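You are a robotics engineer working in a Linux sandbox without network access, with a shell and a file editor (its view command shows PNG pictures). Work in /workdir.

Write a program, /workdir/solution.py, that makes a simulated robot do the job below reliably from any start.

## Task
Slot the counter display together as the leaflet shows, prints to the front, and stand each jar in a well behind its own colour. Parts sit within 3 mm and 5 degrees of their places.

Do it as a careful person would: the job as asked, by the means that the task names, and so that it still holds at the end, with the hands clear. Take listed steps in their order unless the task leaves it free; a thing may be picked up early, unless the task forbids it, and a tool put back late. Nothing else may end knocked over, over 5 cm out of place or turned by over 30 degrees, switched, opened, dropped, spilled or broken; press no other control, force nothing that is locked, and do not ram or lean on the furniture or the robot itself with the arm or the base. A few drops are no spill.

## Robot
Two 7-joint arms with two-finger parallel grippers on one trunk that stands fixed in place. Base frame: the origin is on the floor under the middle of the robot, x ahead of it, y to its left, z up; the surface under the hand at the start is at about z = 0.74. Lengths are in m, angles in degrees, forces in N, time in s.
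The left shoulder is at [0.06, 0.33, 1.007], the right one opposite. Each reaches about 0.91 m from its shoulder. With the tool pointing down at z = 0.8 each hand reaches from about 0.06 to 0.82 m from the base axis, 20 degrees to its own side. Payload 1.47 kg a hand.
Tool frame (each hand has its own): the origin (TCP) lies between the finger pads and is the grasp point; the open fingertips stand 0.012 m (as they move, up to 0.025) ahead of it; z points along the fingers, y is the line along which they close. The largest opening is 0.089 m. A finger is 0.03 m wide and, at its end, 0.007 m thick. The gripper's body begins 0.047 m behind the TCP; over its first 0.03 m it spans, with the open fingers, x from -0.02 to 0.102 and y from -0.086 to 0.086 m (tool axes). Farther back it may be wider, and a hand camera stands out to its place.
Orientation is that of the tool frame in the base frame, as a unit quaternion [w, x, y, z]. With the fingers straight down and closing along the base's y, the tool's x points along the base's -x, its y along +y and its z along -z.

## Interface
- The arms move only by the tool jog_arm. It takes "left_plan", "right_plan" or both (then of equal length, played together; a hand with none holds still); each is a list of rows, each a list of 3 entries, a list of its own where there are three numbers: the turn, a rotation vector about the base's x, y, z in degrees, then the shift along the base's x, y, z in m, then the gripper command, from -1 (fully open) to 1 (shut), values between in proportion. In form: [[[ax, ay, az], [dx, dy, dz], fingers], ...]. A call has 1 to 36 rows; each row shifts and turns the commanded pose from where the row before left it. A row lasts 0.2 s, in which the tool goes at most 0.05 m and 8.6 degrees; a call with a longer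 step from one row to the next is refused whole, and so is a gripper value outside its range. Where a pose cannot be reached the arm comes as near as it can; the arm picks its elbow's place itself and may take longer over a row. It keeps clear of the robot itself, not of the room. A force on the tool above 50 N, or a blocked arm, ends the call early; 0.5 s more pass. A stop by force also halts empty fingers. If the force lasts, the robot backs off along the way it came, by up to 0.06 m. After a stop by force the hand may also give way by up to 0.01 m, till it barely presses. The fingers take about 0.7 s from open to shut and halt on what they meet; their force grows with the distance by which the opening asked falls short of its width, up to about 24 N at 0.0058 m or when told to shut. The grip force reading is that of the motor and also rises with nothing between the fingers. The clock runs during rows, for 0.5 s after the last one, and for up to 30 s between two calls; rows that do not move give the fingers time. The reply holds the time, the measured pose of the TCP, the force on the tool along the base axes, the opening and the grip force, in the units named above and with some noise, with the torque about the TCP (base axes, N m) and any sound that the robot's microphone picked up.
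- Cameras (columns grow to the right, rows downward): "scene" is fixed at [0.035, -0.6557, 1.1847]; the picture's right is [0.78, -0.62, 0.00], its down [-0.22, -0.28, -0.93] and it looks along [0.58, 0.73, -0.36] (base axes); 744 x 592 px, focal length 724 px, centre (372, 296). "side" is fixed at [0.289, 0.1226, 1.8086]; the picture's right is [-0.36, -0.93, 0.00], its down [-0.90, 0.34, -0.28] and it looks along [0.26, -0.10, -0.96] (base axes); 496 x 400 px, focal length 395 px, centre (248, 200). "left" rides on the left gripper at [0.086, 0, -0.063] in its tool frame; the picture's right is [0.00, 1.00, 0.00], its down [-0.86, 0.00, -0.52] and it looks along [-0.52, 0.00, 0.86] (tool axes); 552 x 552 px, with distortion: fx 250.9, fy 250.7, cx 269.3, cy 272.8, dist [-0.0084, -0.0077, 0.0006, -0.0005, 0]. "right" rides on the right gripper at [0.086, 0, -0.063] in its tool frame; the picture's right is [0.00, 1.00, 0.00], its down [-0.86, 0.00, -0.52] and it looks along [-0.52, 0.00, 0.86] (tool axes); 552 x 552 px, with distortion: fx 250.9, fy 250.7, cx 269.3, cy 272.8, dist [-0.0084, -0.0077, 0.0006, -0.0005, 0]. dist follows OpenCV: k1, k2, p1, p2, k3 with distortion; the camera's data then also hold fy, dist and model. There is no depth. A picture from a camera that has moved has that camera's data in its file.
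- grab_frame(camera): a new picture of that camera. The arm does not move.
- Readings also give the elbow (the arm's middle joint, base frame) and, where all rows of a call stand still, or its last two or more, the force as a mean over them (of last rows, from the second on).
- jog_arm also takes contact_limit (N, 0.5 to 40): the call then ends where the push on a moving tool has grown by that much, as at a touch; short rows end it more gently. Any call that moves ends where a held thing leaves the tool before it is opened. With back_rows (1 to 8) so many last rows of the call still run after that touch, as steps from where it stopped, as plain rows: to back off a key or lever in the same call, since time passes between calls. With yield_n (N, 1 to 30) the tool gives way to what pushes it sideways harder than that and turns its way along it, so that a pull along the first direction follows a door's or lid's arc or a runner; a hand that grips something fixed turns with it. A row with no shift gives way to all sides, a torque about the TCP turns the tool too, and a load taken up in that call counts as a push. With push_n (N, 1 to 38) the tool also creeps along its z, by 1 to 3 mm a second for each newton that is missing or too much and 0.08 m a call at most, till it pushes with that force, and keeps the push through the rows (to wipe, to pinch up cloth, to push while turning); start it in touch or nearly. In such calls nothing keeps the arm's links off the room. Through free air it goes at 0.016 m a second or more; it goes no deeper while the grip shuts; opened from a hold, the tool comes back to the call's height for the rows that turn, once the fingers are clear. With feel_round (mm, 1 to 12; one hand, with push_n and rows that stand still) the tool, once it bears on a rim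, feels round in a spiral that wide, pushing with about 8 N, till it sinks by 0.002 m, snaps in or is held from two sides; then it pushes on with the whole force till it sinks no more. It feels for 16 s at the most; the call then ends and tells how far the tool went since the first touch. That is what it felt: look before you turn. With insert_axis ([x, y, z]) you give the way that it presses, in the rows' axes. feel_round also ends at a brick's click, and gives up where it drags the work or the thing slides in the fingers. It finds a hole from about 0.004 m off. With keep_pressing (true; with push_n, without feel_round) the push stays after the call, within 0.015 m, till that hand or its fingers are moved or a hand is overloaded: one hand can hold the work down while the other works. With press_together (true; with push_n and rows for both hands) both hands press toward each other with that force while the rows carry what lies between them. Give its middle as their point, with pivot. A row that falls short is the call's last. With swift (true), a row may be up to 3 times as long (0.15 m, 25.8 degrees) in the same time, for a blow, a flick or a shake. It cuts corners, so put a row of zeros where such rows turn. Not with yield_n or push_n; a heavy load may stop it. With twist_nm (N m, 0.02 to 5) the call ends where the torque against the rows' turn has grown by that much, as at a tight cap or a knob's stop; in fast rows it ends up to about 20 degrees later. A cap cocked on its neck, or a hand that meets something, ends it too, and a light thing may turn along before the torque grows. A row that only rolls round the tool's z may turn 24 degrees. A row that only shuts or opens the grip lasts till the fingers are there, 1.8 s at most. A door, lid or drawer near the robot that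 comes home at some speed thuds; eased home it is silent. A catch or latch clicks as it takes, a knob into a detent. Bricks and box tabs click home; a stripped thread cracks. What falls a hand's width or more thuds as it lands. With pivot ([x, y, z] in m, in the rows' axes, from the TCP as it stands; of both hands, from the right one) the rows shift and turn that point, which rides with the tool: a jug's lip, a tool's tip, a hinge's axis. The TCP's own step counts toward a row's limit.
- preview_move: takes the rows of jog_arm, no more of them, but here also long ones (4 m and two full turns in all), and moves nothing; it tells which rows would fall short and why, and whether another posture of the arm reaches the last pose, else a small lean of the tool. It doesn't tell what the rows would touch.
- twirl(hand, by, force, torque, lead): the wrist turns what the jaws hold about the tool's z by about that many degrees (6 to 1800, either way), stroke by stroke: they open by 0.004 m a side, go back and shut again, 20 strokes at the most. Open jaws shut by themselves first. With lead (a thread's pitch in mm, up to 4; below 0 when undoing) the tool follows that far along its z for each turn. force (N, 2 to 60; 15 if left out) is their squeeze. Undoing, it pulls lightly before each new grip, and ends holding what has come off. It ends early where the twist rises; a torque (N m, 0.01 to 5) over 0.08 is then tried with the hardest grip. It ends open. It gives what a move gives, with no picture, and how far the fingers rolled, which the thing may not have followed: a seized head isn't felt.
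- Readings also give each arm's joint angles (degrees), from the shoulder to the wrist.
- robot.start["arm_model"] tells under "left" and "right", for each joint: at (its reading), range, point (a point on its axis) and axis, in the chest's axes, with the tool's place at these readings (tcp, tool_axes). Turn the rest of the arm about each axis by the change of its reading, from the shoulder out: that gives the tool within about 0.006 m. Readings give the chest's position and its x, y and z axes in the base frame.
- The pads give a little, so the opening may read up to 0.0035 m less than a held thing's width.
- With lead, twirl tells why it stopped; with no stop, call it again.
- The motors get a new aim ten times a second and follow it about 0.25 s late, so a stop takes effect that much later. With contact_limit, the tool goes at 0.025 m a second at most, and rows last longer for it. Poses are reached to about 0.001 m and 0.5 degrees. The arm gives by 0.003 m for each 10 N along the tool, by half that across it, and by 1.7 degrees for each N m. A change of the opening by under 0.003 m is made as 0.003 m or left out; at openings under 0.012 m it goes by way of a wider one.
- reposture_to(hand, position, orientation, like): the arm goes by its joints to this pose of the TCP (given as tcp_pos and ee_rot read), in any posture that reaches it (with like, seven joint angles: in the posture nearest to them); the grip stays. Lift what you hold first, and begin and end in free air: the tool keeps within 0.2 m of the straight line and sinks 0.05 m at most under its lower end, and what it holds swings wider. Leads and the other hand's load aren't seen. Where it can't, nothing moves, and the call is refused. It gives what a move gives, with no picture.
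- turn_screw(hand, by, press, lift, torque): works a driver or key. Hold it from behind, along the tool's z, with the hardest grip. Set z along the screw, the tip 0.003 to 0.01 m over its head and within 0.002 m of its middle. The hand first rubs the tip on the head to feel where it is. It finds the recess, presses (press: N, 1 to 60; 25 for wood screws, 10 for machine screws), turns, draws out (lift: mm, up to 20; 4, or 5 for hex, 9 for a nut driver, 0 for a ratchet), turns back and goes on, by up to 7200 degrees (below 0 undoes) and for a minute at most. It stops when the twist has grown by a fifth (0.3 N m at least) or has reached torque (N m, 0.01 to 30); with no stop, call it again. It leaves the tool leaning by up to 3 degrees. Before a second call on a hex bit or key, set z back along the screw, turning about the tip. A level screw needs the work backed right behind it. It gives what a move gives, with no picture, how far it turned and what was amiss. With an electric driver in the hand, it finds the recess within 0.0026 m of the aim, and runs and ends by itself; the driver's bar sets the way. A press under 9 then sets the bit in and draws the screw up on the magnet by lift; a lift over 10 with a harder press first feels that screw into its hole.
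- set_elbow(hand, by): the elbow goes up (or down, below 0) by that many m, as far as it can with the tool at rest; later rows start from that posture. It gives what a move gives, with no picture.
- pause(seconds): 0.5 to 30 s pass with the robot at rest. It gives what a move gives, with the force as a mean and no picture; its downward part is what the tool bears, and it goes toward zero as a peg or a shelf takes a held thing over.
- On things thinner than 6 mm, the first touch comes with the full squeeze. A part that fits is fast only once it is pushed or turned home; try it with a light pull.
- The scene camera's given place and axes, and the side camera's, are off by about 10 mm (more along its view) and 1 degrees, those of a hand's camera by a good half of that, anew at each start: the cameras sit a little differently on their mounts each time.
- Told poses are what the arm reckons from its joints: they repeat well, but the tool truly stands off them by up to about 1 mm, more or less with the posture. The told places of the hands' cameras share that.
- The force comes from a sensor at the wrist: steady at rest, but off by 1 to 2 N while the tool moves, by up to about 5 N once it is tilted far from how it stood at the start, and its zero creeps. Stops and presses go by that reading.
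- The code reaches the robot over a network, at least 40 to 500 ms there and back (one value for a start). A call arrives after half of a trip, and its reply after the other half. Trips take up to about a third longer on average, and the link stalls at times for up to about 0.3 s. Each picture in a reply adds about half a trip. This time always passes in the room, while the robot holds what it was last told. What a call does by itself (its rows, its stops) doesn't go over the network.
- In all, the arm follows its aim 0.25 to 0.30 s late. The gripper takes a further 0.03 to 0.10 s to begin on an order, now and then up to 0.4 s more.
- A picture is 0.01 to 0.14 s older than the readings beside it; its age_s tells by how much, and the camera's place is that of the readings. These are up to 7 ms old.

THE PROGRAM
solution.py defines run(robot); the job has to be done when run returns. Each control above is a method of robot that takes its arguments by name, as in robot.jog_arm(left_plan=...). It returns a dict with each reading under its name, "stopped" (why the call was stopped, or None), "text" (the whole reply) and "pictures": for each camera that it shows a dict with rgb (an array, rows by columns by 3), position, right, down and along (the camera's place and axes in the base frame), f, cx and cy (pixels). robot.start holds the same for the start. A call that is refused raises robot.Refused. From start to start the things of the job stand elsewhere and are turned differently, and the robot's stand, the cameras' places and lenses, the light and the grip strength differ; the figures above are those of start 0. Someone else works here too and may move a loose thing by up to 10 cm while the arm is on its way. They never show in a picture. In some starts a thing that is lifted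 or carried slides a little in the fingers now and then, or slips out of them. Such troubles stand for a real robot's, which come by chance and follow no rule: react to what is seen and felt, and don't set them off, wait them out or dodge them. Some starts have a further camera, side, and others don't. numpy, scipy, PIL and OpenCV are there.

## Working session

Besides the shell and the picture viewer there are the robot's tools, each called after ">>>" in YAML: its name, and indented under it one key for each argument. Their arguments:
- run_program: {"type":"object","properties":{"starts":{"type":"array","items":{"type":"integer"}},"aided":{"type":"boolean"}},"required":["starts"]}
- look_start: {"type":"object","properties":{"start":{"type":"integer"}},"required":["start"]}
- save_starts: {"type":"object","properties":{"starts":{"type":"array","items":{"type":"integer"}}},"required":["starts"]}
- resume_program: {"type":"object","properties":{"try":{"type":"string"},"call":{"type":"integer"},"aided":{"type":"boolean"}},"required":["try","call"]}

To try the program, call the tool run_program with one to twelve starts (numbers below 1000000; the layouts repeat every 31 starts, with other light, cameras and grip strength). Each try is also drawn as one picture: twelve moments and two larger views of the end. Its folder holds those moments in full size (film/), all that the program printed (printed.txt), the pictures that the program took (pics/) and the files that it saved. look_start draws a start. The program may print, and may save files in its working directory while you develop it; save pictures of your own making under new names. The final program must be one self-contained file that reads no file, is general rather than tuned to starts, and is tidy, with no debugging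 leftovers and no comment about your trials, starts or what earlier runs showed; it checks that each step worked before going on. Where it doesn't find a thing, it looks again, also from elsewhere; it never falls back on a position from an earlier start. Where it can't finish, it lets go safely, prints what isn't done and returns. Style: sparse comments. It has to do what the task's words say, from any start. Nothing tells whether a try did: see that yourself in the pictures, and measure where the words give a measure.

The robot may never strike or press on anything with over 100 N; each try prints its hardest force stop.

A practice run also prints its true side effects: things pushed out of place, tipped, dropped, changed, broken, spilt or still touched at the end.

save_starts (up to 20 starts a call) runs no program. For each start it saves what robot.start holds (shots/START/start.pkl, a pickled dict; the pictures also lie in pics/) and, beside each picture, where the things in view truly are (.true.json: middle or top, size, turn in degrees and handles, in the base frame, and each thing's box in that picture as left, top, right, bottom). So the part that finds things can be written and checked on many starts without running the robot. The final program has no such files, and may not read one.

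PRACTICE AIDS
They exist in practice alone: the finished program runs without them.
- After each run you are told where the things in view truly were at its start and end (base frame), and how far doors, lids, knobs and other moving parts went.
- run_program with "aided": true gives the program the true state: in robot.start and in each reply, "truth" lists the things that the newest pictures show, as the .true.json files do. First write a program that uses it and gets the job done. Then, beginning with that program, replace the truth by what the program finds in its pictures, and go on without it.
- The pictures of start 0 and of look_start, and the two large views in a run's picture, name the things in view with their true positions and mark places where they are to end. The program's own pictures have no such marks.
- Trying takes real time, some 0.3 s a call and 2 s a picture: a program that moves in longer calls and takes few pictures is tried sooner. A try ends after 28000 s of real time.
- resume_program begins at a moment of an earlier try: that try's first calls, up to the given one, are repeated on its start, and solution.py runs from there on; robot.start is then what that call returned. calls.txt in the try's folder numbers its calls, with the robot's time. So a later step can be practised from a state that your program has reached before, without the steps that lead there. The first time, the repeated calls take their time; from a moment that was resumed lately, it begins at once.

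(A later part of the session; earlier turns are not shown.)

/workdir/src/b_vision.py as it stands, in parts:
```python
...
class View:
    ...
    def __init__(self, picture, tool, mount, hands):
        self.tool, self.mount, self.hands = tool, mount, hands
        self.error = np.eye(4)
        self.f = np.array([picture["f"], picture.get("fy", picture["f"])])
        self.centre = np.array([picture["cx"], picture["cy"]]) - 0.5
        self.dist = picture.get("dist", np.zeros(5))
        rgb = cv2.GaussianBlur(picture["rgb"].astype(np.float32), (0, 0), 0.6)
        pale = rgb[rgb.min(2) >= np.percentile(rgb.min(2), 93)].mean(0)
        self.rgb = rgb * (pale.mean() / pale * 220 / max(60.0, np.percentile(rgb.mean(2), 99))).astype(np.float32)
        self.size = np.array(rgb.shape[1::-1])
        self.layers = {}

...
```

```bash
cd /workdir && cat src/e_cell.py src/f_job.py
```

```text
TABLE = 740.0
CROSS_BOARDS = ("back", "header", "riser", "front")
# How far a thing may be off its estimate, in its own axes: at first sight, under the hand, and in the display
LOOSE = {"base": (9, 9, 9, 0.3, 0.3, 3), "side": (3, 2, 0.7, 2, 0.3, 1), "deck": (4, 4, 0.7, 0.3, 0.3, 2),
         "jar": (4, 4, 0.7, 0.2, 0.2, 0), **dict.fromkeys(CROSS_BOARDS, (2, 3, 0.7, 0.3, 2, 1))}
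CLOSE = {**LOOSE, "side": (1, 2, 0.2, 2, 0.1, 1), **dict.fromkeys(CROSS_BOARDS, (2, 1, 0.2, 0.1, 2, 1))}
FITTED = {"base": None, "side": (0.4, 0.3, 0.2, 0.7, 0.1, 0.2), "deck": (0.5, 0.7, 0.3, 0.2, 0.3, 0.2),
          "jar": (0.7, 0.7, 0.5, 0.3, 0.3, 0), **dict.fromkeys(CROSS_BOARDS, (0.4, 0.6, 0.3, 0.2, 0.7, 0.2))}
ARM_ERROR = (0.5, 0.5, 0.5, 0.12, 0.12, 0.12)
PARTS = [(kind, None) for kind in (*CROSS_BOARDS, "side", "side", "deck", "deck")]
PARTS += 2 * [("jar", colour) for colour in HUES]


def overlaps(thing, things):
    points = np.vstack([thing.shape.points, [T[:3, 3] for T, _ in thing.shape.boxes]])
    return Room(things).clearance(apply(thing.T, points)) < -1


def showing(views, thing):
    centre = apply(thing.T, thing.shape.points.mean(0))
    return [v for v in views if v.inside(v.project(centre), -20) and np.linalg.norm(v.camera[:3, 3] - centre) < 560]


def recognise(kind, colour, views, things, rests, centre, extent, count=1):
    """Things of a kind that show round a centre and are not among the known ones, the clearest first."""
    found = []
    for T in sweep(views, Thing(kind, np.eye(4), colour), rests, centre, extent, 3 + 2 * count):
        thing = Thing(kind, T, colour)
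        seen = showing(views, thing)
        length = 0 if kind == "side" else 1
        ranges = {0: (5, 1), 1: (5, 1)} if kind == "jar" else {length: (24, 1.5), 1 - length: (4, 1), 5: (2, 1)}
        if search(seen, thing, things, nearby(T, ranges), 1.8, 100) > 0.2 and not overlaps(thing, things):
            share, points = fit(seen, {thing: LOOSE[kind]}, things)[thing]
            if share > 0.4 and points > 30:
                found.append((share, thing))
    kept = []
    for _, thing in sorted(found, key=lambda pair: -pair[0]):
        if not overlaps(thing, things + kept):
            kept.append(thing)
    return kept[:count]


def label_colours(front, views, things):
    """The colours printed on the front board, in the order of the wells."""
    strength = np.zeros((len(WELLS), len(HUES)))
    blockers = [b for thing in things for b in thing.boxes()]
    for view, (i, y) in itertools.product(views, enumerate(WELLS)):
        P = apply(front.T, [(-3, y + dy, z) for dy in range(-18, 19, 4) for z in range(14, 32, 3)])
        px = view.project(P)
        px = px[view.inside(px) & ~hidden(P, view.camera[:3, 3], blockers + view.hands)]
        strength[i] += [sample(view.layer(colour), px).sum() for colour in HUES]
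    order = max(itertools.permutations(range(len(HUES))), key=lambda p: strength[range(len(WELLS)), p].sum())
    if (strength.argmax(1) != order).sum() > 1:
        raise Trouble("the colours on the front board can't be read")
    return [list(HUES)[k] for k in order]


class Cell:
    """Both hands, and what is known of the things round them."""

    def __init__(self, robot):
        readings = dict(robot.start)
        self.hands = left, right = [Hand(robot, name, readings) for name in ("left", "right")]
        left.other, right.other = right, left
        self.base, self.things, self.floor = None, [], TABLE + 10
        self.fixtures = [box((330, 1200), (-700, 700), (TABLE, TABLE + 185))]

    def room(self, without=None, boxes=()):
        return Room([t for t in self.things if t is not without], [*self.fixtures, *boxes], self.floor)

    def way(self, hand, start, joints, goal):
        """A clear way that the joints can follow, or None."""
        room = self.room(hand.held, hand.other.bulk())
        if Room(boxes=hand.other.bulk()).clearance(apply(goal, hand.points())) < 5:
            return None
        way = route(hand.arm, room, hand.points(), start, goal)
        postures = way is not None and hand.arm.follow(trace([start, *way], 50, 15), joints)
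        if postures and all(room.clearance(hand.arm.link_points(q)) > 0 for q in postures[1:]):
            return way
        return None

    def glide(self, hand, goal):
        way = self.way(hand, hand.aim, hand.joints, goal)
        if way is None or way and not hand.can(way):
            return False
        if not hand.move(way):
            raise Trouble(f"the {hand.name} hand was stopped on its way")
        return True

    def park(self, hand):
        if not hand.held:
            hand.open(13, wait=False)
        goals = [hand.ready(share * hand.joints[6])[0] for share in (1, 0.6, 0)]
        if gap(hand.T, goals[0])[0] < 20 or any(self.glide(hand, goal) for goal in goals):
            return
        high = shifted(hand.aim, np.clip(goals[0][:3, 3] - hand.aim[:3, 3], (-150, -100, 0), (0, 100, 300)))
        hand.move(route(hand.arm, self.room(hand.held, hand.other.bulk()), hand.points(), hand.aim, high) or [])
        if hand.T[2, 3] < high[2, 3] - 40 or not hand.reposture(*hand.ready(0)):
            raise Trouble(f"the {hand.name} hand finds no way out")

    def travel(self, hand, goal):
        """Goes there directly, or by way of a fresh posture. Returns whether there was a way."""
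        if self.glide(hand, goal):
            return True
        q = hand.arm.solve(goal)
        if hand.arm.margin(q) < 4 or self.way(hand, *hand.ready(q[6]), goal) is None:
            return False
        self.park(hand)
        return hand.reposture(*hand.ready(q[6])) and self.glide(hand, goal)

    def withdraw(self, hand, height):
        """Takes the open fingers off a thing, the way that leaves most room."""
        room = self.room()

        def merit(way):
            steps = trace([hand.aim, *way], 5)[1:]
            return min(min(room.clearance(apply(T, hand.points())), hand.arm.spare(T) + 2) for T in steps)

        back = -hand.aim[:3, 2]
        ways = [[shifted(hand.aim, height * unit(Z + k * back) / max(0.6, unit(Z + k * back)[2]))] for k in (0, 1, 9)]
        hand.move(max(ways, key=lambda way: round(merit(way))), 5, touch=8)

    def fits(self, hand, T, room):
        q = hand.arm.solve(T) if hand.arm.spare(T) > 10 else None
        return (hand.arm.margin(q) > 12 and room.clearance(apply(T, gripper_points(13))) > 16
                and room.clearance(hand.arm.link_points(q)) > 10)

    def glance(self, hand, target, swing, elevation, spin, distance=360):
        """Views of the target from the front, swung toward the hand's side: one, or none if it can't be had."""
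        room = self.room(boxes=hand.other.bulk())
        for higher, further, turn in itertools.product((0, 10, 20), (0, 40), spin + np.array([0, 45, -45, 90, -90])):
            T = gaze(target, 180 - hand.side * swing, min(85, elevation + higher), distance + further, hand.side * turn)
            if self.fits(hand, T, room) and self.travel(hand, T):
                return [hand.look()]
        return []

    def scan(self, hand, target, *angles):
        """A view of the target and some more from close beside it, to tell depth by."""
        views, start = self.glance(hand, target, *angles, 330), hand.aim
        for d in ((0, 55, 0), (-45, 0, -25), (0, -55, 0), (45, 0, 25)) if views else ():
            if len(views) < 4 and self.glide(hand, start @ pose(d)):
                views.append(hand.look())
        return views

    def calibrate(self, hand):
        """Finds the base and, from several views of it, how the camera sits on the hand."""
        rests = [pose((0, 0, TABLE + BASE_THICK + dz), (0, 0, a)) for dz in (0, 10, 20) for a in range(-9, 10, 3)]
        for x, y in ((600, 60), (650, -100), (650, 220), (500, 60)):
            if self.base:
                break
            views = self.glance(hand, np.array([x, y, TABLE]), 0, 62, 0, 380)
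            if views:
                self.things = recognise("base", None, views, [], rests, (x, y), (220, 260))
                self.base = next(iter(self.things), None)
        if not self.base:
            raise Trouble("the base is not to be seen")
        views = []
        for angles in ((-5, 50, 0), (-15, 60, 180), (25, 72, 90), (65, 55, 0), (70, 60, 180), (25, 68, 270)):
            for view in self.glance(hand, self.base.T[:3, 3], *angles, 340):
                seen = Thing("base", self.base.T)
                for extent, step, width in ((30, 3, 3), (4, 1, 1.5)):
                    search([view], seen, [], nearby(seen.T, dict.fromkeys(range(3), (extent, step))), width, 100)
                if fit([view], {seen: (5, 5, 5, 1, 1, 1)}, [])[seen][0] > 0.4:
                    view.error = inv(view.tool) @ self.base.T @ inv(seen.T) @ view.tool
                    views.append(view)
            fit(views, {self.base: LOOSE["base"]}, [], (3, 1.5), ARM_ERROR, [hand.mount], {hand.mount: NOMINAL_MOUNT})
        if len(views) < 3:
            raise Trouble(f"the {hand.name} camera can't be set by the base")
        return views

    def rests(self, kind, turn):
        """Ways that a thing may stand on the mat, turned by so much at most."""
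        yaws = [0] if kind == "jar" else range(-turn, turn + 1, 3)
        return [pose((self.base.T[2, 3] - BASE_THICK) * Z, (turn_of(self.base.T)[2] + a) * Z) for a in yaws]

    def survey(self):
        """Finds the base and every part. Returns the colours on the front board."""
        for hand in self.hands:
            hand.open(13, wait=False)
            hand.move([shifted(hand.T, max(1, 1080 - hand.T[2, 3]) * Z)])
            hand.reposture(*hand.ready(0))
        views = []
        for hand in self.hands:
            views += self.calibrate(hand)
            leaflet = box((0, 120), (-550, 550), (0, 250), self.base.T @ pose((130, 0, -BASE_THICK), (0, 15, 0)))
            self.fixtures[1:] = [leaflet]
            for angles in ((0, 75, 90), (35, 55, 0), (-25, 50, 0)):
                views += self.glance(hand, apply(self.base.T, (-40, 290 * hand.side, 0)), *angles)
            self.park(hand)
        for offer in ((-120, 420), (0, 150), (-200, 100), (0, 450), None):
            missing = self.take_stock(views)
            if not missing:
                break
            if offer is None:
                raise Trouble(f"not found: {missing}")
            for hand in self.hands:
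                views += self.glance(hand, apply(self.base.T, (offer[0], offer[1] * hand.side, 0)), 20, 70, 90)
                self.park(hand)
        mounts = [hand.mount for hand in self.hands]
        fit(views, {t: LOOSE[t.kind] for t in self.things}, self.things, (2.5, 1.5), ARM_ERROR, mounts,
            dict.fromkeys(mounts, NOMINAL_MOUNT))
        self.floor, self.fixtures = self.base.T[2, 3] - BASE_THICK, [leaflet]
        for thing in self.things:
            if thing.kind not in ("base", "deck", "jar"):
                size = (-66, 66), (-12, 12)
                self.fixtures.append(box(*(size if thing.kind == "side" else size[::-1]), (0, 12), thing.T))
        return label_colours(next(t for t in self.things if t.kind == "front"), views, self.things)

    def take_stock(self, views):
        """Adds the parts that show in the views. Returns those still missing."""
        missing = []
        for kind, colour in dict.fromkeys(PARTS):
            count = PARTS.count((kind, colour)) - sum((t.kind, t.colour) == (kind, colour) for t in self.things)
            if count:
                rests, centre = self.rests(kind, 24 if kind == "deck" else 6), apply(self.base.T, (-60, 0, 0))
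                found = recognise(kind, colour, views, self.things, rests, centre, (210, 480), count)
                self.things += found
                missing += [colour or kind] * (count - len(found))
        return missing


Step = namedtuple("Step", "name kind colour seat")
NUDGES = [(0, 0), (0, 0), (0.5, 0.5), (-0.5, -0.5), (0, 0), (1, -1), (-1, 1), (-0.5, 0.5), (0.5, -0.5),
          (0, 1.5), (0, -1.5), (0, 0)]


def misfit(thing, seat):
    """How far the thing stands off its seat along x and y, and over it, at the worst points."""
    yaw = np.degrees(np.arctan2(*(inv(seat) @ thing.T)[1::-1, 0]))
    seat = seat @ pose(turn=(0, 0, {"jar": yaw, "deck": 180 * round(yaw / 180)}.get(thing.kind, 0)))
    points = thing.shape.points[thing.shape.points[:, 2] < 60]
    d = apply(thing.T, points) - apply(seat, points)
    return (*np.abs(d[:, :2]).max(0), d[:, 2].max())


class Job(Cell):
    def __init__(self, robot):
        super().__init__(robot)
        self.done = {}

    def steps(self, colours):
        """The leaflet's steps. Each seat is worked out from the parts that it rests on."""
        def in_groove(y):
            def seat():
                first = self.done.get("left side board") if y < 0 else None
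                drift = apply(inv(self.base.T) @ first.T, (0, 0, 40))[1] - SPAN if first else 0
                return self.base.T @ pose((0, y + np.clip(drift, -0.6, 0.6), -GROOVE_DEPTH))
            return seat

        def across(u, engaged, bottom):
            def seat():
                a, b = (apply(self.done[side + " side board"].T, (u, 0, engaged)) for side in ("left", "right"))
                return facing((a + b) / 2, self.base.T[:3, 2], a - b) @ pose((0, 0, bottom - engaged))
            return seat

        def on(name, p):
            def seat():
                T = self.done[name].T
                return facing(T[:3, 3], T[:3, 2], T[:3, 1] * np.sign(T[:3, 1] @ self.base.T[:3, 1])) @ pose(p)
            return seat

        steps = [Step("left side board", "side", None, in_groove(SPAN)),
                 Step("right side board", "side", None, in_groove(-SPAN)),
                 Step("lower deck", "deck", None, across(-38.5, 54, 44)),
                 Step("upper deck", "deck", None, across(35, 99, 89)),
                 Step("back board", "back", None, across(68, 70, GROOVE_DEPTH)),
                 Step("riser", "riser", None, across(2, 70, GROOVE_DEPTH)),
                 Step("front board", "front", None, across(-70.5, 36, GROOVE_DEPTH)),
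                 Step("header", "header", None, on("back board", (0, 0, 137.5)))]
        return steps + [Step(f"{colour} jar in the {deck}", "jar", colour, on(deck, (0, y, DECK_THICK - WELL_DEPTH)))
                        for deck in ("upper deck", "lower deck") for y, colour in zip(WELLS, colours)]

    def confirm(self, view, thing):
        """Whether the thing still stands there, or None if it is out of sight. Its place is brought up to date."""
        before, across = thing.T, int(HANDLING[thing.kind].closing[1])
        if len(Edges(view, thing, self.things).P) < 15:
            return None
        ranges = {"jar": {0: (6, 1), 1: (6, 1)}, "deck": {0: (5, 1), 1: (5, 1), 5: (2, 1)}}
        ranges = ranges.get(thing.kind, {across: (1, 1), 4 - across: (4, 0.5)})
        search([view], thing, self.things, nearby(before, ranges), 2)
        if fit([view], {thing: CLOSE[thing.kind]}, self.things, priors={thing: before})[thing][0] > 0.4:
            return True
        thing.T = before
        return False

    def strays(self, hand, thing):
        """Looks at a thing and its loose neighbours, and returns those that are gone."""
        view = hand.look()
        gone = [] if self.confirm(view, thing) else [thing]
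        for other in self.things:
            near = Room([other]).clearance(apply(hand.T, (0, 0, 50))[None], far=130) < 130
            if near and other is not thing and other.kind in ("jar", "deck") and not other.placed:
                share, points = fit([view], {other: None}, self.things, (3,), slack=2.5)[other]
                if points > 40 and share < 0.25:
                    gone.append(other)
        return gone

    def seek(self, thing):
        """Looks for a thing that is not where it was, from more and more places."""
        hand = self.hands[int(thing.T[1, 3] < 0)]
        self.park(hand.other)
        others, views = [t for t in self.things if t is not thing], []
        rests, centre = self.rests(thing.kind, 45 if thing.kind == "deck" else 6), thing.T[:3, 3]
        for angles in ((0, 72, 90), (35, 55, 0), (-30, 55, 0), (70, 60, 0), (0, 50, 90)):
            views += self.glance(hand, centre, *angles, 330)
            found = len(views) > 1 and recognise(thing.kind, thing.colour, views, others, rests, centre, (160, 160))
            if found:
                thing.T = found[0].T
                return
        raise Trouble("it is not to be seen")

    def fetch(self, plan):
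        """Picks the thing up. Returns False if things have moved and it takes a new plan."""
        hand, thing, above = plan.hand, plan.thing, plan.grip.depth + APPROACH
        tool, planned = plan.take.stance @ plan.grip.tool, thing.T
        self.park(hand.other)
        if not self.travel(hand, shifted(thing.T @ tool, above * Z)):
            raise Trouble("there is no way to it")
        hand.open(plan.take.opening)
        gone = self.strays(hand, thing)
        if not gone:
            reached = hand.move([shifted(thing.T @ tool, above * Z), thing.T @ tool], 4, touch=6)
            if reached and self.confirm(hand.look(), thing) is not False and gap(hand.T, thing.T @ tool)[0] < 4:
                hand.open(0)
                if abs(hand.opening - HANDLING[thing.kind].width) < 3.6:
                    hand.held, hand.grasp, hand.source = thing, inv(plan.grip.tool), hand.T @ inv(plan.grip.tool)
                    if not hand.move([shifted(hand.aim, 20 * Z)], 4):
                        raise Trouble("it does not lift")
                    return True
                hand.open(plan.take.opening)
            self.withdraw(hand, above)
            gone = [thing]
        for stray in gone:
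            self.seek(stray)
        return False

    def post(self, hand, thing, seat):
        """Brings the free hand to where its camera sees the thing go in, face on."""
        worker = hand.other
        low = shifted(seat, HANDLING[thing.kind].mouth * Z)
        points = apply(low, thing.shape.points[::len(thing.shape.points) // 60])
        target, face = points.mean(0), self.base.T[:3, int(thing.kind == "side")]
        lowered = [(shifted(T, (seat - thing.T)[:3, 3]), half) for T, half in worker.bulk()]
        room = self.room(boxes=worker.bulk() + lowered)
        blockers = [b for t in self.things if t is not thing for b in t.boxes()]
        blockers += [(low @ inv(worker.grasp) @ T, half) for T, half in gripper_boxes(worker.opening)]
        options = []
        for place in itertools.product(range(60, 301, 15), (28, 42, 56), (230, 290)):
            eye = apply(gaze(target, *place, 0), NOMINAL_MOUNT[:3, 3])
            cost = 3 - 3 * abs(unit(target - eye) @ face) + 4 * hidden(points, eye, blockers).mean() + place[2] / 120
            options += [(cost + 0.3 * (spin % 180 > 0), gaze(target, *place, spin)) for spin in range(0, 360, 45)]
        options.sort(key=lambda option: option[0])
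        fitting = (T for _, T in options if self.fits(hand, T, room))
        if not any(self.travel(hand, T) for T in itertools.islice(fitting, 20)):
            raise Trouble("there is no place to watch from")

    def measure(self, hand, thing, slack, poses, prior):
        """Finds the thing and what it goes into in the pictures of both hands."""
        views = [hand.look(), hand.other.look()]
        targets = {t: FITTED[t.kind] for t in self.things if t is self.base or t.placed and t.kind != "jar"}
        before, best = {t: t.T for t in (*targets, thing)}, None
        for searching in (False, True):
            if searching:
                search(views, thing, self.things, poses, 2)
            found = fit(views, {**targets, thing: slack}, self.things, (3.5, 2, 1.5), ARM_ERROR, priors={thing: prior})
            if best is None or found[thing][0] > best[0][0] + 0.03:
                best = found[thing], {t: t.T for t in before if t is thing or found[t][0] > 0.55}
            for t, T in before.items():
                t.T = T
            if best[0][0] > 0.8:
                break
        (share, points), after = best
        if share < 0.4 or points < 30:
            return False
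        for t, T in after.items():
            t.T = T
        return True

    def gauge(self, hand):
        """Measures how the thing sits in the fingers."""
        thing, how = hand.held, HANDLING[hand.held.kind]
        slack = np.r_[np.where(how.closing, 0.7, 4), np.where(how.closing, 3, 0.2)]
        slack[5] *= thing.kind != "jar"
        grasp = squared(thing.kind, hand.grasp)
        poses = nearby(hand.T, {0: (12, 2), 2: (12, 2), 4: (8, 1)}, (0, 0, 15)) @ grasp
        if not hand.holding() or not self.measure(hand, thing, slack, poses, hand.T @ grasp):
            raise Trouble("it is not seen in the hand")
        hand.grasp = inv(hand.T) @ thing.T

    def insert(self, plan, step):
        """Lines the held thing up over its seat, lets it in as far as the fingers can go, and lets go."""
        hand, thing, how, site = plan.hand, plan.thing, HANDLING[step.kind], plan.put

        def tool(rise, nudge=(0, 0)):
            return shifted(step.seat() @ site.stance, (*nudge, rise)) @ inv(hand.grasp)

        high = next((h for h in (how.hover + 24, how.hover + 12) if hand.arm.spare(tool(h)) > 8), how.hover)
        if not self.travel(hand, tool(high)):
            raise Trouble("there is no way to its place")
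        self.post(hand.other, thing, step.seat() @ site.stance)
        self.gauge(hand)
        site = best_site(hand.arm, self.room(thing), thing, step.seat(), Grip(0, inv(hand.grasp), 0), False, 40) or site
        hand.move([tool(high), tool(how.hover), tool(how.mouth + 6)], 4, touch=5)
        for attempt, nudge in enumerate(NUDGES):
            self.gauge(hand)
            end = site.rise or -0.5
            hand.move([tool(how.mouth + 5, nudge), tool(how.mouth + 2, nudge), tool(end, nudge)], 1.4, touch=5)
            self.gauge(hand)
            x, y, over = misfit(thing, step.seat() @ site.stance)
            true = x < 3 and y < (0.6 + 0.2 * attempt if thing.kind == "side" else 3)
            if true and over < min(site.rise + 3, how.mouth - 2.5):
                hand.open(site.opening)
                self.withdraw(hand, plan.grip.depth + APPROACH - 6)
                return
            hand.move([shifted(hand.aim, (how.mouth + 6 - min(over, how.mouth)) * Z)], 3)
        raise Trouble("it does not go in")

    def settle(self, plan, step):
        """Checks that the thing sits home, and presses it with the shut fingertips if it stands high."""
        hand, thing, how = plan.hand, plan.thing, HANDLING[step.kind]
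        slack = (1.5, 1.5, 6, 1.5, 1.5, 0.7 * (thing.kind != "jar"))
        for force in (6, 12, None):
            poses = np.array([shifted(thing.T, -h * Z) for h in np.arange(misfit(thing, step.seat())[2] + 2)])
            if not self.measure(hand, thing, slack, poses, thing.T):
                break
            x, y, over = misfit(thing, step.seat())
            if max(x, y) > 3 or over > how.mouth:
                break
            if over < 2:
                return
            if force:
                home = shifted(thing.T @ inv(hand.grasp), (plan.grip.depth - over - 1) * Z)
                hand.open(0)
                hand.move([shifted(home, (over + 6) * Z), home], 1.4, touch=force)
                hand.move([shifted(home, (APPROACH - 4) * Z)], 4)
        raise Trouble("it does not sit right")

    def put_back(self, hand):
        """Sets the held thing down where it was taken, or else right under the hand."""
        thing, goal = hand.held, hand.source @ inv(hand.grasp)
        self.park(hand.other)
        if self.travel(hand, shifted(goal, 20 * Z)):
            hand.move([shifted(goal, -Z)], 1.5, touch=5)
        else:
            hand.move([shifted(hand.aim, (self.floor - thing.T[2, 3]) * Z)], 4, touch=5)
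        hand.open(HANDLING[thing.kind].openings[0])
        self.withdraw(hand, 45)

    def recover(self, hand):
        """Frees the hand after a step went wrong."""
        thing = hand.held
        if hand.holding():
            self.put_back(hand)
        elif thing:
            hand.held = None
            self.withdraw(hand, 30)
            self.seek(thing)

    def do(self, step):
        things = [t for t in self.things if (t.kind, t.colour) == (step.kind, step.colour) and not t.placed]
        failed, trouble = [], Trouble("it could not be gripped")
        for _ in range(8):
            plan = best_plan(self.hands, [(t, self.room(t)) for t in things], step.seat(), failed)
            if plan is None:
                raise Trouble("no grip fits")
            try:
                if self.fetch(plan):
                    things = [plan.thing]
                    self.insert(plan, step)
                    self.settle(plan, step)
                    plan.thing.placed, self.done[step.name] = True, plan.thing
                    return
            except Trouble as error:
                failed, trouble = failed + [plan], error
                self.recover(plan.hand)
        raise trouble


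def run(robot):
    job, steps = Job(robot), None
    try:
        steps = job.steps(job.survey())
    except Trouble as trouble:
        print(f"Nothing is done: {trouble}.")
    for step in steps or ():
        try:
            job.do(step)
        except Trouble as trouble:
            print(f"Gave up on the {step.name}: {trouble}.")
            if step.kind != "jar":
                break
    for hand in job.hands:
        with contextlib.suppress(Trouble):
            job.park(hand)
    for step in steps or ():
        if step.name not in job.done:
            print(f"Not done: the {step.name}.")
```

```bash
cd /workdir && cat harness.py build.sh lg.sh t5.py; cat fv.py dev.py tools.py
```

```text
# ---- dev harness (not part of the final program) ----
import pickle as _pickle, time as _time, os as _os, traceback as _tb, json as _json
np.set_printoptions(precision=1, suppress=True, linewidth=200)
_CFG = _json.load(open("/workdir/cfg.json")) if _os.path.exists("/workdir/cfg.json") else {}
_S = dict(calls=0, t0=_time.time(), pics=0, job=None, rt=0)
_START = (_os.getcwd().rsplit("start", 1) + [""])[1]
_log = open("log.txt", "w", buffering=1)


_rec = open("rec.pkl", "wb")


def _swivel(r, h):
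    hand = _S["job"].hands[h == "right"]
    P = hand.arm.frames(np.radians(r[h + "_joint angles"]))[1]
    u = unit(P[5] - P[1])
    side = unit(np.cross(Z, u))
    return hand.side * np.degrees(np.arctan2((P[3] - P[1]) @ side, (P[3] - P[1]) @ np.cross(u, side)))


def L(*a):
    print("[%d %.0fs]" % (_S["calls"], _S["rt"]), *a, file=_log)


def _inject(f, k):
    job, key = _S["job"], "left_plan" if "left_plan" in k else "right_plan"
    rows, hand = k[key], _S["job"].hands[key == "right_plan"] if _S["job"] else None
    if not (_S.get("drop") and hand.held and "contact_limit" not in k and sum(np.linalg.norm(r[1]) for r in rows) > 0.09):
        return f(**k)
    _S["drop"] = False
    r = int(_S["rng"].integers(1, max(2, int(len(rows) * 0.75))))
    wide = float(np.clip(1 - 2 * (hand.opening + 9) / 88.8, -1, 1))
    f(**{key: rows[:r] + [[a, b, wide] for a, b, _ in rows[r:r + 3]]})
    _S["calls"] += 1
    reply = dict(f(**{key: [[[0, 0, 0], [0, 0, 0], 1.0]] * 3}))
    reply["stopped"] = "INJECTED: the held thing left the tool"
    return reply


class _Spy:
    def __init__(self, robot):
        self._r = robot

    def __getattr__(self, name):
        f = getattr(self._r, name)
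        if name in ("start", "Refused"):
            return f

        def call(**k):
            _S["calls"] += 1
            try:
                r = _inject(f, k) if name == "jog_arm" else f(**k)
            except Exception as e:
                L("  REFUSED", name, str(e)[:200])
                raise
            _S["rt"] = r.get("time_s", _S["rt"])
            _S["last"] = r
            _pickle.dump((name, k, {a: b for a, b in r.items() if a != "pictures"}), _rec)
            _rec.flush()
            if name == "preview_move":
                if "fall short" in r["text"]:
                    L("  preview:", r["text"][:300].replace("\n", " "))
            elif name != "grab_frame":
                h = k.get("hand") or ("left" if "left_plan" in k else "right")
                sound = [l for l in r["text"].split("\n") if "sound" in l.lower() or "heard" in l.lower()]
                L("  %s %s n%d%s" % (name[:3], h[0], len(k.get(h + "_plan", [])), " c%g" % k["contact_limit"] if "contact_limit" in k else ""),
                  np.array(r[h + "_tcp_pos"]) * 1e3, "F", np.array(r[h + "_wrist_force"]), "w%.1f" % (r[h + "_opening"] * 1e3),
                  "sw %d J7 %d" % (_swivel(r, h), r[h + "_joint angles"][6]), r["stopped"] or "", *sound)
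            return r
        return call


def _wrap(cls, name, show=lambda a, r: ""):
    f = getattr(cls, name)

    def g(*a, **k):
        t = _time.process_time()
        r = f(*a, **k)
        L(name, show(a, r), "cpu %.1f" % (_time.process_time() - t))
        return r
    setattr(cls, name, g)


def _p(T):
    return np.r_[T[:3, 3], turn_of(T)]


_look = Hand.look


def _look2(self):
    v = _look(self)
    _S["pics"] += 1
    v.id = _S["calls"]
    cv2.imwrite("v%d.png" % v.id, np.clip(v.rgb, 0, 255).astype(np.uint8)[..., ::-1])
    v.truth = _S["last"].get("truth")
    return v


Hand.look = _look2
_fit = fit


def fit(views, targets, things, *a, **k):
    before = {t: t.T for t in targets}
    r = _fit(views, targets, things, *a, **k)
    if len(views) <= 2 and _S.get("surveyed") or len(targets) > 10:
        L("   fit", [v.id for v in views], "; ".join("%s %.2f/%d %s" % (t.colour or t.kind, *r[t], offset(before[t], t.T) if targets[t] is not None and (not t.placed or np.abs(offset(before[t], t.T)).max() > 0.45) else "") for t in targets),
          "err", *[_p(v.error) for v in views[:2] if np.abs(_p(v.error)).max() > 0])
    if len(views) <= 2 and _S.get("surveyed") or len(targets) > 10:
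        _pickle.dump(dict(views=[dict(id=v.id, tool=v.tool, mount=v.mount.T, error=v.error, hands=v.hands, f=v.f, centre=v.centre, dist=v.dist, truth=v.truth) for v in views],
                          things=[(t.kind, t.colour, t.T, t.placed, t in targets) for t in {*things, *targets}]), open("fit%d.pkl" % _S["calls"], "wb"))
    return r


_misfit = misfit


def misfit(thing, seat):
    r = _misfit(thing, seat)
    L("   misfit %.1f %.1f %.1f" % r, offset(seat, thing.T), "at", _p(thing.T))
    return r


_best_plan = best_plan


def best_plan(*a, **k):
    t = _time.process_time()
    p = _best_plan(*a, **k)
    if p:
        L("plan %s c%.1f tip" % (p.hand.name, p.cost), apply(p.grip.tool, (0, 0, 24.7)), "z", p.grip.tool[:3, 2], "take w%d" % p.take.opening, turn_of(p.take.stance),
          "put h%.1f" % p.put.rise, turn_of(p.put.stance), "thing", _p(p.thing.T), "cpu %.1f" % (_time.process_time() - t))
    return p


_wrap(Cell, "calibrate", lambda a, r: "%s n%d mount %s base %s" % (a[1].name, len(r), offset(NOMINAL_MOUNT, a[1].mount.T), _p(a[0].base.T)))
_wrap(Cell, "take_stock", lambda a, r: str(r))
_wrap(Cell, "travel", lambda a, r: "%s %s" % (a[1].name, r))
_wrap(Job, "post", lambda a, r: "eye %s" % (apply(a[1].T, NOMINAL_MOUNT[:3, 3]) - a[3][:3, 3]))
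_wrap(Job, "seek", lambda a, r: "%s" % _p(a[1].T))
_wrap(Job, "gauge", lambda a, r: "grasp %s" % _p(inv(a[1].grasp)))
_recover = Job.recover


def _recover2(self, hand):
    import sys
    L("RECOVER", repr(sys.exc_info()[1]))
    print("RECOVER at", _S["calls"], sys.exc_info()[1], end="; ")
    _S["lost"] = hand.held is not None and not hand.holding()
    return _recover(self, hand)


Job.recover = _recover2
_do, _survey, _run = Job.do, Job.survey, run


def _dump(job):
    _pickle.dump(dict(things=[(t.kind, t.colour, t.T, t.placed) for t in job.things], done={k: job.things.index(t) for k, t in job.done.items()},
                      fixtures=job.fixtures, floor=job.floor, colours=_S["colours"], calls=_S["calls"],
                      hands=[(h.mount.T, h.aim, h.grip) for h in job.hands]), open("state%d.pkl" % _S["calls"], "wb"))


def _survey2(self):
    _S["job"] = self
    if _CFG.get("resume"):
        s = _pickle.load(open(_CFG["resume"], "rb"))
        for kind, colour, T, placed in s["things"]:
            self.things.append(Thing(kind, T, colour))
            self.things[-1].placed = placed
        self.base, self.fixtures, self.floor = self.things[0], s["fixtures"], s["floor"]
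        self.done = {k: self.things[i] for k, i in s["done"].items()}
        for h, (m, aim, grip) in zip(self.hands, s["hands"]):
            h.mount.T, h.aim, h.grip = m, aim, grip
        _S["calls"], _S["colours"] = s["calls"], s["colours"]
    else:
        _S["colours"] = _survey(self)
        L("survey", _S["colours"], *[offset(NOMINAL_MOUNT, h.mount.T) for h in self.hands])
        for t in self.things:
            L("  ", t.kind, t.colour or "", _p(t.T))
    _S["surveyed"] = True
    return _S["colours"]


def _do2(self, step):
    if step.name in self.done:
        return
    _dump(self)
    if len(self.done) >= _CFG.get("stop", 99):
        raise SystemExit
    _S["step"] = _S.get("step", len(self.done) - 1) + 1
    if "rng" not in _S:
        seed = int(abs(self.hands[0].robot.start["left_tcp_pos"][0] * 1e4 + self.hands[0].robot.start["right_tcp_pos"][1] * 1e7))
        _S["rng"] = np.random.default_rng(seed + _CFG.get("seed", 0))
    _S["drop"] = _S["step"] in _CFG.get("drop", {}).get(_START, _CFG.get("drop", {}).get("all", []))
    if _S["step"] >= _CFG.get("until", {}).get(_START, 99):
        raise SystemExit
    L("STEP", len(self.done), step.name, "real %.0f" % (_time.time() - _S["t0"]))
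    if step.kind == "header" and "back board" not in self.done:
        return
    try:
        return _do(self, step)
    except _Skip:
        pass


Job.survey, Job.do = _survey2, _do2


_print = print


def print(*a, **k):
    if a and str(a[0]).startswith("Not done"):
        return
    _print(*a, **k)


if _CFG.get("capture"):
    _seek0 = Job.seek

    def _capture(self, thing):
        if not _S.get("lost"):
            return _seek0(self, thing)
        _S["lost"] = False
        hand = self.hands[int(thing.T[1, 3] < 0)]
        self.park(hand.other)
        centre = np.r_[thing.T[:2, 3], self.floor + 20]
        views = self.scan(hand, centre, 0, 72, 90)
        n = len(views)
        for angles in ((40, 55, 0), (-30, 55, 0)):
            views += self.glance(hand, centre, *angles, 330)
        L("CAPTURE", thing.kind, thing.colour, _p(thing.T), [v.id for v in views])
        _pickle.dump(dict(views=[dict(id=v.id, tool=v.tool, mount=v.mount.T, error=v.error, hands=v.hands, f=v.f, centre=v.centre, dist=v.dist, truth=v.truth) for v in views],
                          things=[(t.kind, t.colour, t.T, t.placed, t is thing) for t in self.things], fixtures=self.fixtures, floor=self.floor, n=n), open("fit%d.pkl" % _S["calls"], "wb"))
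        self.things.remove(thing)
        raise SystemExit if thing.kind in ("side", "deck") else _Skip
    Job.seek = _capture


class _Skip(Exception):
    pass


def run(robot):
    try:
        _run(_Spy(robot))
    except SystemExit:
        pass
    except Exception:
        L(_tb.format_exc())
        print(_tb.format_exc()[-200:])
    print("done", len(_S["job"].done), "real %.0f" % (_time.time() - _S["t0"]))
    L("cwd", _os.getcwd())
    L("END real %.0f cpu %.0f pics %d" % (_time.time() - _S["t0"], _time.process_time(), _S["pics"]))
    if _S["job"] and _S["job"].things:
        _pickle.dump([(t.kind, t.colour, t.T, t.placed) for t in _S["job"].things], open("end.pkl", "wb"))
#!/bin/bash
cd /workdir
cat src/[a-z]_*.py > solution.py
[ "$1" = dev ] && cat harness.py >> solution.py
python3 -c "import solution" && rm -f log.txt
#!/bin/bash
# lg.sh run [from-regex] [n] [width]
f=$(ls -d /workdir/runs/$1*/ | head -1)log.txt
awk -v pat="${2:-.}" '$0 ~ pat {p=1} p' $f | grep -v "travel .* True" | grep -v "gauge grasp" | sed 's/  */ /g; s/\[ /[/g; s/ \]/]/g; s/-0\. /0 /g; s/0\. /0 /g; s/ cpu 0\.[0-9]$//; s/ [0-9]*s\]/]/; s/ sw [-0-9]* / /; s/ err .*//; s/ err$//' | sed -E ':a; s/(\] |; )[a-z]+ [0-9.]+\/[0-9]+ ; /\1/; ta' | cut -c1-${4:-220} | head -${3:-80}
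from dev import *
import time,sys
KIND={'stepped side board':'side','jar deck':'deck','low front board':'front','riser board':'riser','tall back board':'back','header sign':'header'}
def world(i):
    th=[]
    for t in truth(i):
        k=KIND.get(t['name'],'jar'); c=np.array(t['centre'])*1e3
        yaw=0 if k=='jar' else (t['yaw']+180)%180-90
        th.append(Thing(k,pose((c[0],c[1],749),(0,0,yaw)),t['name'].split()[0] if k=='jar' else None))
    b=[t for t in th if t.kind=='back'][0].T
    return Thing('base',pose((b[0,3]-82,b[1,3]-285,769))),th
class H: 
    def __init__(s,st,n): s.name=n; s.arm=Arm(st['arm_model'][n],np.array(st['chest position'])*1e3)
if __name__=='__main__':
  print(len(gripper_points(13)))
  for i in map(int,sys.argv[1:]):
    st=load(i); hands=[H(st,'left'),H(st,'right')]; base,th=world(i); B=base.T
    fix=[box((-12,12),(-75,75),(0,12),t.T) if t.kind!='side' else box((-64,64),(-12,12),(0,12),t.T) for t in th if t.kind not in('jar','deck')]
    steps=[('side',None,pose((0,110,-14))),('side',None,pose((0,-110,-14))),('deck',None,pose((-38.5,0,30))),('deck',None,pose((35,0,75))),('back',None,pose((68,0,0))),('riser',None,pose((2,0,0))),('front',None,pose((-70.5,0,0))),('header',None,pose((68,0,137.5)))]
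    steps+=[('jar',c,pose((x,y,z))) for x,z in((35,79),(-38.5,34)) for y,c in zip(WELLS,HUES)]
    print('start',i,B[:2,3])
    for k,c,S in steps:
        t0=time.time()
        ch=[(t,Room([base]+[o for o in th if o is not t],fix,749)) for t in th if t.kind==k and t.colour==c and not t.placed]
        p=best_plan(hands,ch,B@S)
        if p is None: print('  ',k,'NONE'); t=ch[0][0]
        else:
            t=p.thing; g=p.grip.tool; tilt=np.degrees(np.arctan2(g[0,2]+g[1,2],-g[2,2])); tip=apply(g,(0,0,24.7))
            print('  %-6s %-5s c%.1f tip%s tilt%3.0f cam%+d take c%.1f w%d %s J7 %d sp%d| put c%.1f h%.1f %s J7 %d sp%d %.1fs'%(k,p.hand.name,p.cost,tip.round(),tilt,np.sign(g[0,0]+g[1,0]),p.take.cost,p.take.opening,turn_of(p.take.stance)[1:].round(),np.degrees(p.take.roll),p.hand.arm.spare(t.T@p.take.stance@g),p.put.cost,p.put.rise,turn_of(p.put.stance)[1:].round(),np.degrees(p.put.roll),p.hand.arm.spare(B@S@p.put.stance@g),time.time()-t0))
        t.T=B@S; t.placed=True
from dev import *
import sys
def loadfit(run,n):
    d=glob.glob('/workdir/runs/%s*'%run)[0]; r=pickle.load(open(f'{d}/fit{n}.pkl','rb')); views=[]
    for w in r['views']:
        m=Mount(); m.T=w['mount']
        pic=dict(rgb=np.zeros((552,552,3),np.uint8),f=w['f'][0],fy=w['f'][1],cx=w['centre'][0]+.5,cy=w['centre'][1]+.5,dist=w['dist'])
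        v=View(pic,w['tool'],m,w['hands']); v.error=w['error']; v.id=w['id']; v.truth=w['truth']
        v.rgb=cv2.imread(f"{d}/v{w['id']}.png")[...,::-1].astype(np.float32); views.append(v)
    things=[];targets=[]
    for k,c,T,p,tg in r['things']:
        t=Thing(k,T,c); t.placed=p; things.append(t)
        if tg: targets.append(t)
    return views,things,targets
def around(v,ts,half):
    px=np.vstack([v.project(apply(t.T,t.shape.points)) for t in ts]); px=px[v.inside(px)]
    c=552-(px.min(0)+px.max(0))/2 if len(px) else np.array([276,276]); c=np.clip(c,half,552-half).astype(int)
    return (c[0]-half,c[1]-half,c[0]+half,c[1]+half)
if __name__=='__main__':
    run=sys.argv[1]; half=int(sys.argv[2]); ims=[]
    for n in sys.argv[3:]:
        views,things,targets=loadfit(run,n)
        focus=[t for t in targets if not t.placed and t.kind!='base'] or targets
        s=max(1,round(260/half))
        ims+=[draw(v,targets,things,s,around(v,focus,half)) for v in views[:4]]
    save('f',grid(ims,2))
import sys,glob,pickle
sys.path.insert(0,'/workdir')
from tools import *
exec(''.join(open(f).read() for f in sorted(glob.glob('/workdir/src/[a-f]_*.py'))))
def qpose(p,q):
    T=np.eye(4); T[:3,:3]=Rotation.from_quat([*q[1:],q[0]]).as_matrix(); T[:3,3]=np.array(p)*1e3; return T
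def campose(c):
    T=np.eye(4); T[:3,:3]=Rotation.from_matrix(np.array([c['right'],c['down'],c['along']]).T).as_matrix(); T[:3,3]=np.array(c['position'])*1e3; return T
def oldview(f,mounts,k=1):
    r=pickle.load(open(f,'rb')); h=list(r['pictures'])[0]; s=r['state']; c=r['pictures'][h]
    tool=campose(c)@inv(NOMINAL_MOUNT); tool[:3,3]+=k*(np.array(s[h+'_tcp_pos'])*1e3-tool[:3,3])
    o='left' if h=='right' else 'right'; To=qpose(s[o+'_tcp_pos'],s[o+'_ee_rot'])
    hb=[(tool@T,a) for T,a in gripper_boxes(s[h+'_opening']*1e3)[:-1]]+[(To@T,a) for T,a in gripper_boxes(s[o+'_opening']*1e3)]
    v=View(c,tool,mounts[h],hb); v.name=f.split('/')[-1][:-4]; v.h=h; return v
def draw(v,targets,things,s=2,crop=None,flip=True):
    im=cv2.resize(np.clip(v.rgb,0,255).astype(np.uint8),None,fx=s,fy=s,interpolation=cv2.INTER_CUBIC)
    for t in targets:
        e=Edges(v,t,things)
        if not len(e.P): continue
        e.find(1.5); ok=(e.weight>.2)&(abs(e.misses())<1)
        for p,o in zip(v.project(apply(t.T,e.P)),ok):
            cv2.circle(im,tuple(int(x) for x in ((p+.5)*s-.5)*16),16,(0,255,0) if o else (255,0,0),-1,shift=4)
    if flip: im=im[::-1,::-1]
    if crop: im=im[crop[1]*s:crop[3]*s,crop[0]*s:crop[2]*s]
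    return np.ascontiguousarray(im)
np.set_printoptions(precision=2,suppress=True,linewidth=170)
def ortho(v,T,a,b,ra,rb,s=8,gain=1,step=5):
    u=np.arange(ra[0],ra[1],1/s); w=np.arange(rb[1],rb[0],-1/s)
    P=apply(T,u[None,:,None]*np.array(a)+w[:,None,None]*np.array(b))
    m=v.project(P).astype(np.float32); im=np.clip(cv2.remap(v.rgb,m[...,0],m[...,1],cv2.INTER_CUBIC)*gain,0,255).astype(np.uint8)
    for t in range(int(np.ceil(ra[0]/step))*step,int(ra[1]),step):
        x=int((t-ra[0])*s); cv2.line(im,(x,0),(x,12),(255,0,0),1); cv2.putText(im,str(t),(x-10,22),0,.33,(255,255,0)) if t%(2*step)==0 else 0
    for t in range(int(np.ceil(rb[0]/step))*step,int(rb[1]),step):
        y=int((rb[1]-t)*s); cv2.line(im,(0,y),(im.shape[1],y),(255,0,0),1); cv2.putText(im,str(t),(0,y-2),0,.33,(255,255,0))
    return im
def records(run):
    out=[]; f=open(run+'/rec.pkl','rb')
    try:
        while True: out.append(pickle.load(f))
    except EOFError: return out
import pickle, json, numpy as np, cv2
def load(i): return pickle.load(open(f'/workdir/shots/{i}/start.pkl','rb'))
def truth(i):
    import glob
    T={}
    for f in glob.glob(f'/workdir/shots/{i}/pics/*.true.json'):
        for t in json.load(open(f))['things']:
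            T[(t['name'],tuple(t['centre']))]=t
    return list(T.values())
def save(n,im): cv2.imwrite(f'/workdir/v/{n}.png',np.ascontiguousarray(im[...,::-1]) if im.ndim==3 else im)
def grid(ims,c):
    h=max(i.shape[0] for i in ims); w=max(i.shape[1] for i in ims)
    r=(len(ims)+c-1)//c
    G=np.zeros((r*h,c*w,3),np.uint8)
    for k,i in enumerate(ims):
        if i.ndim==2: i=np.dstack([i]*3)
        G[k//c*h:k//c*h+i.shape[0],k%c*w:k%c*w+i.shape[1]]=i
    return G
```

```bash
cd /workdir && sed -i 's/self.rgb = rgb \* (pale.mean() \/ pale \* 220/self.rgb = rgb * (pale.mean() \/ (pale + 0.01) * 220/' src/b_vision.py && cat > cfg.json <<'E'
{"capture": true, "drop": {"0":[0], "1":[1], "9":[2], "3":[3], "4":[4,5,6,8,10,12,14], "6":[5,6,7,9,11,13,15], "10":[4,6,8,9,10,11], "15":[7,8,9,12,13,14], "all":[5,6,7,8,10,12,14]}}
E
./build.sh dev
```

```text
(no output)
```

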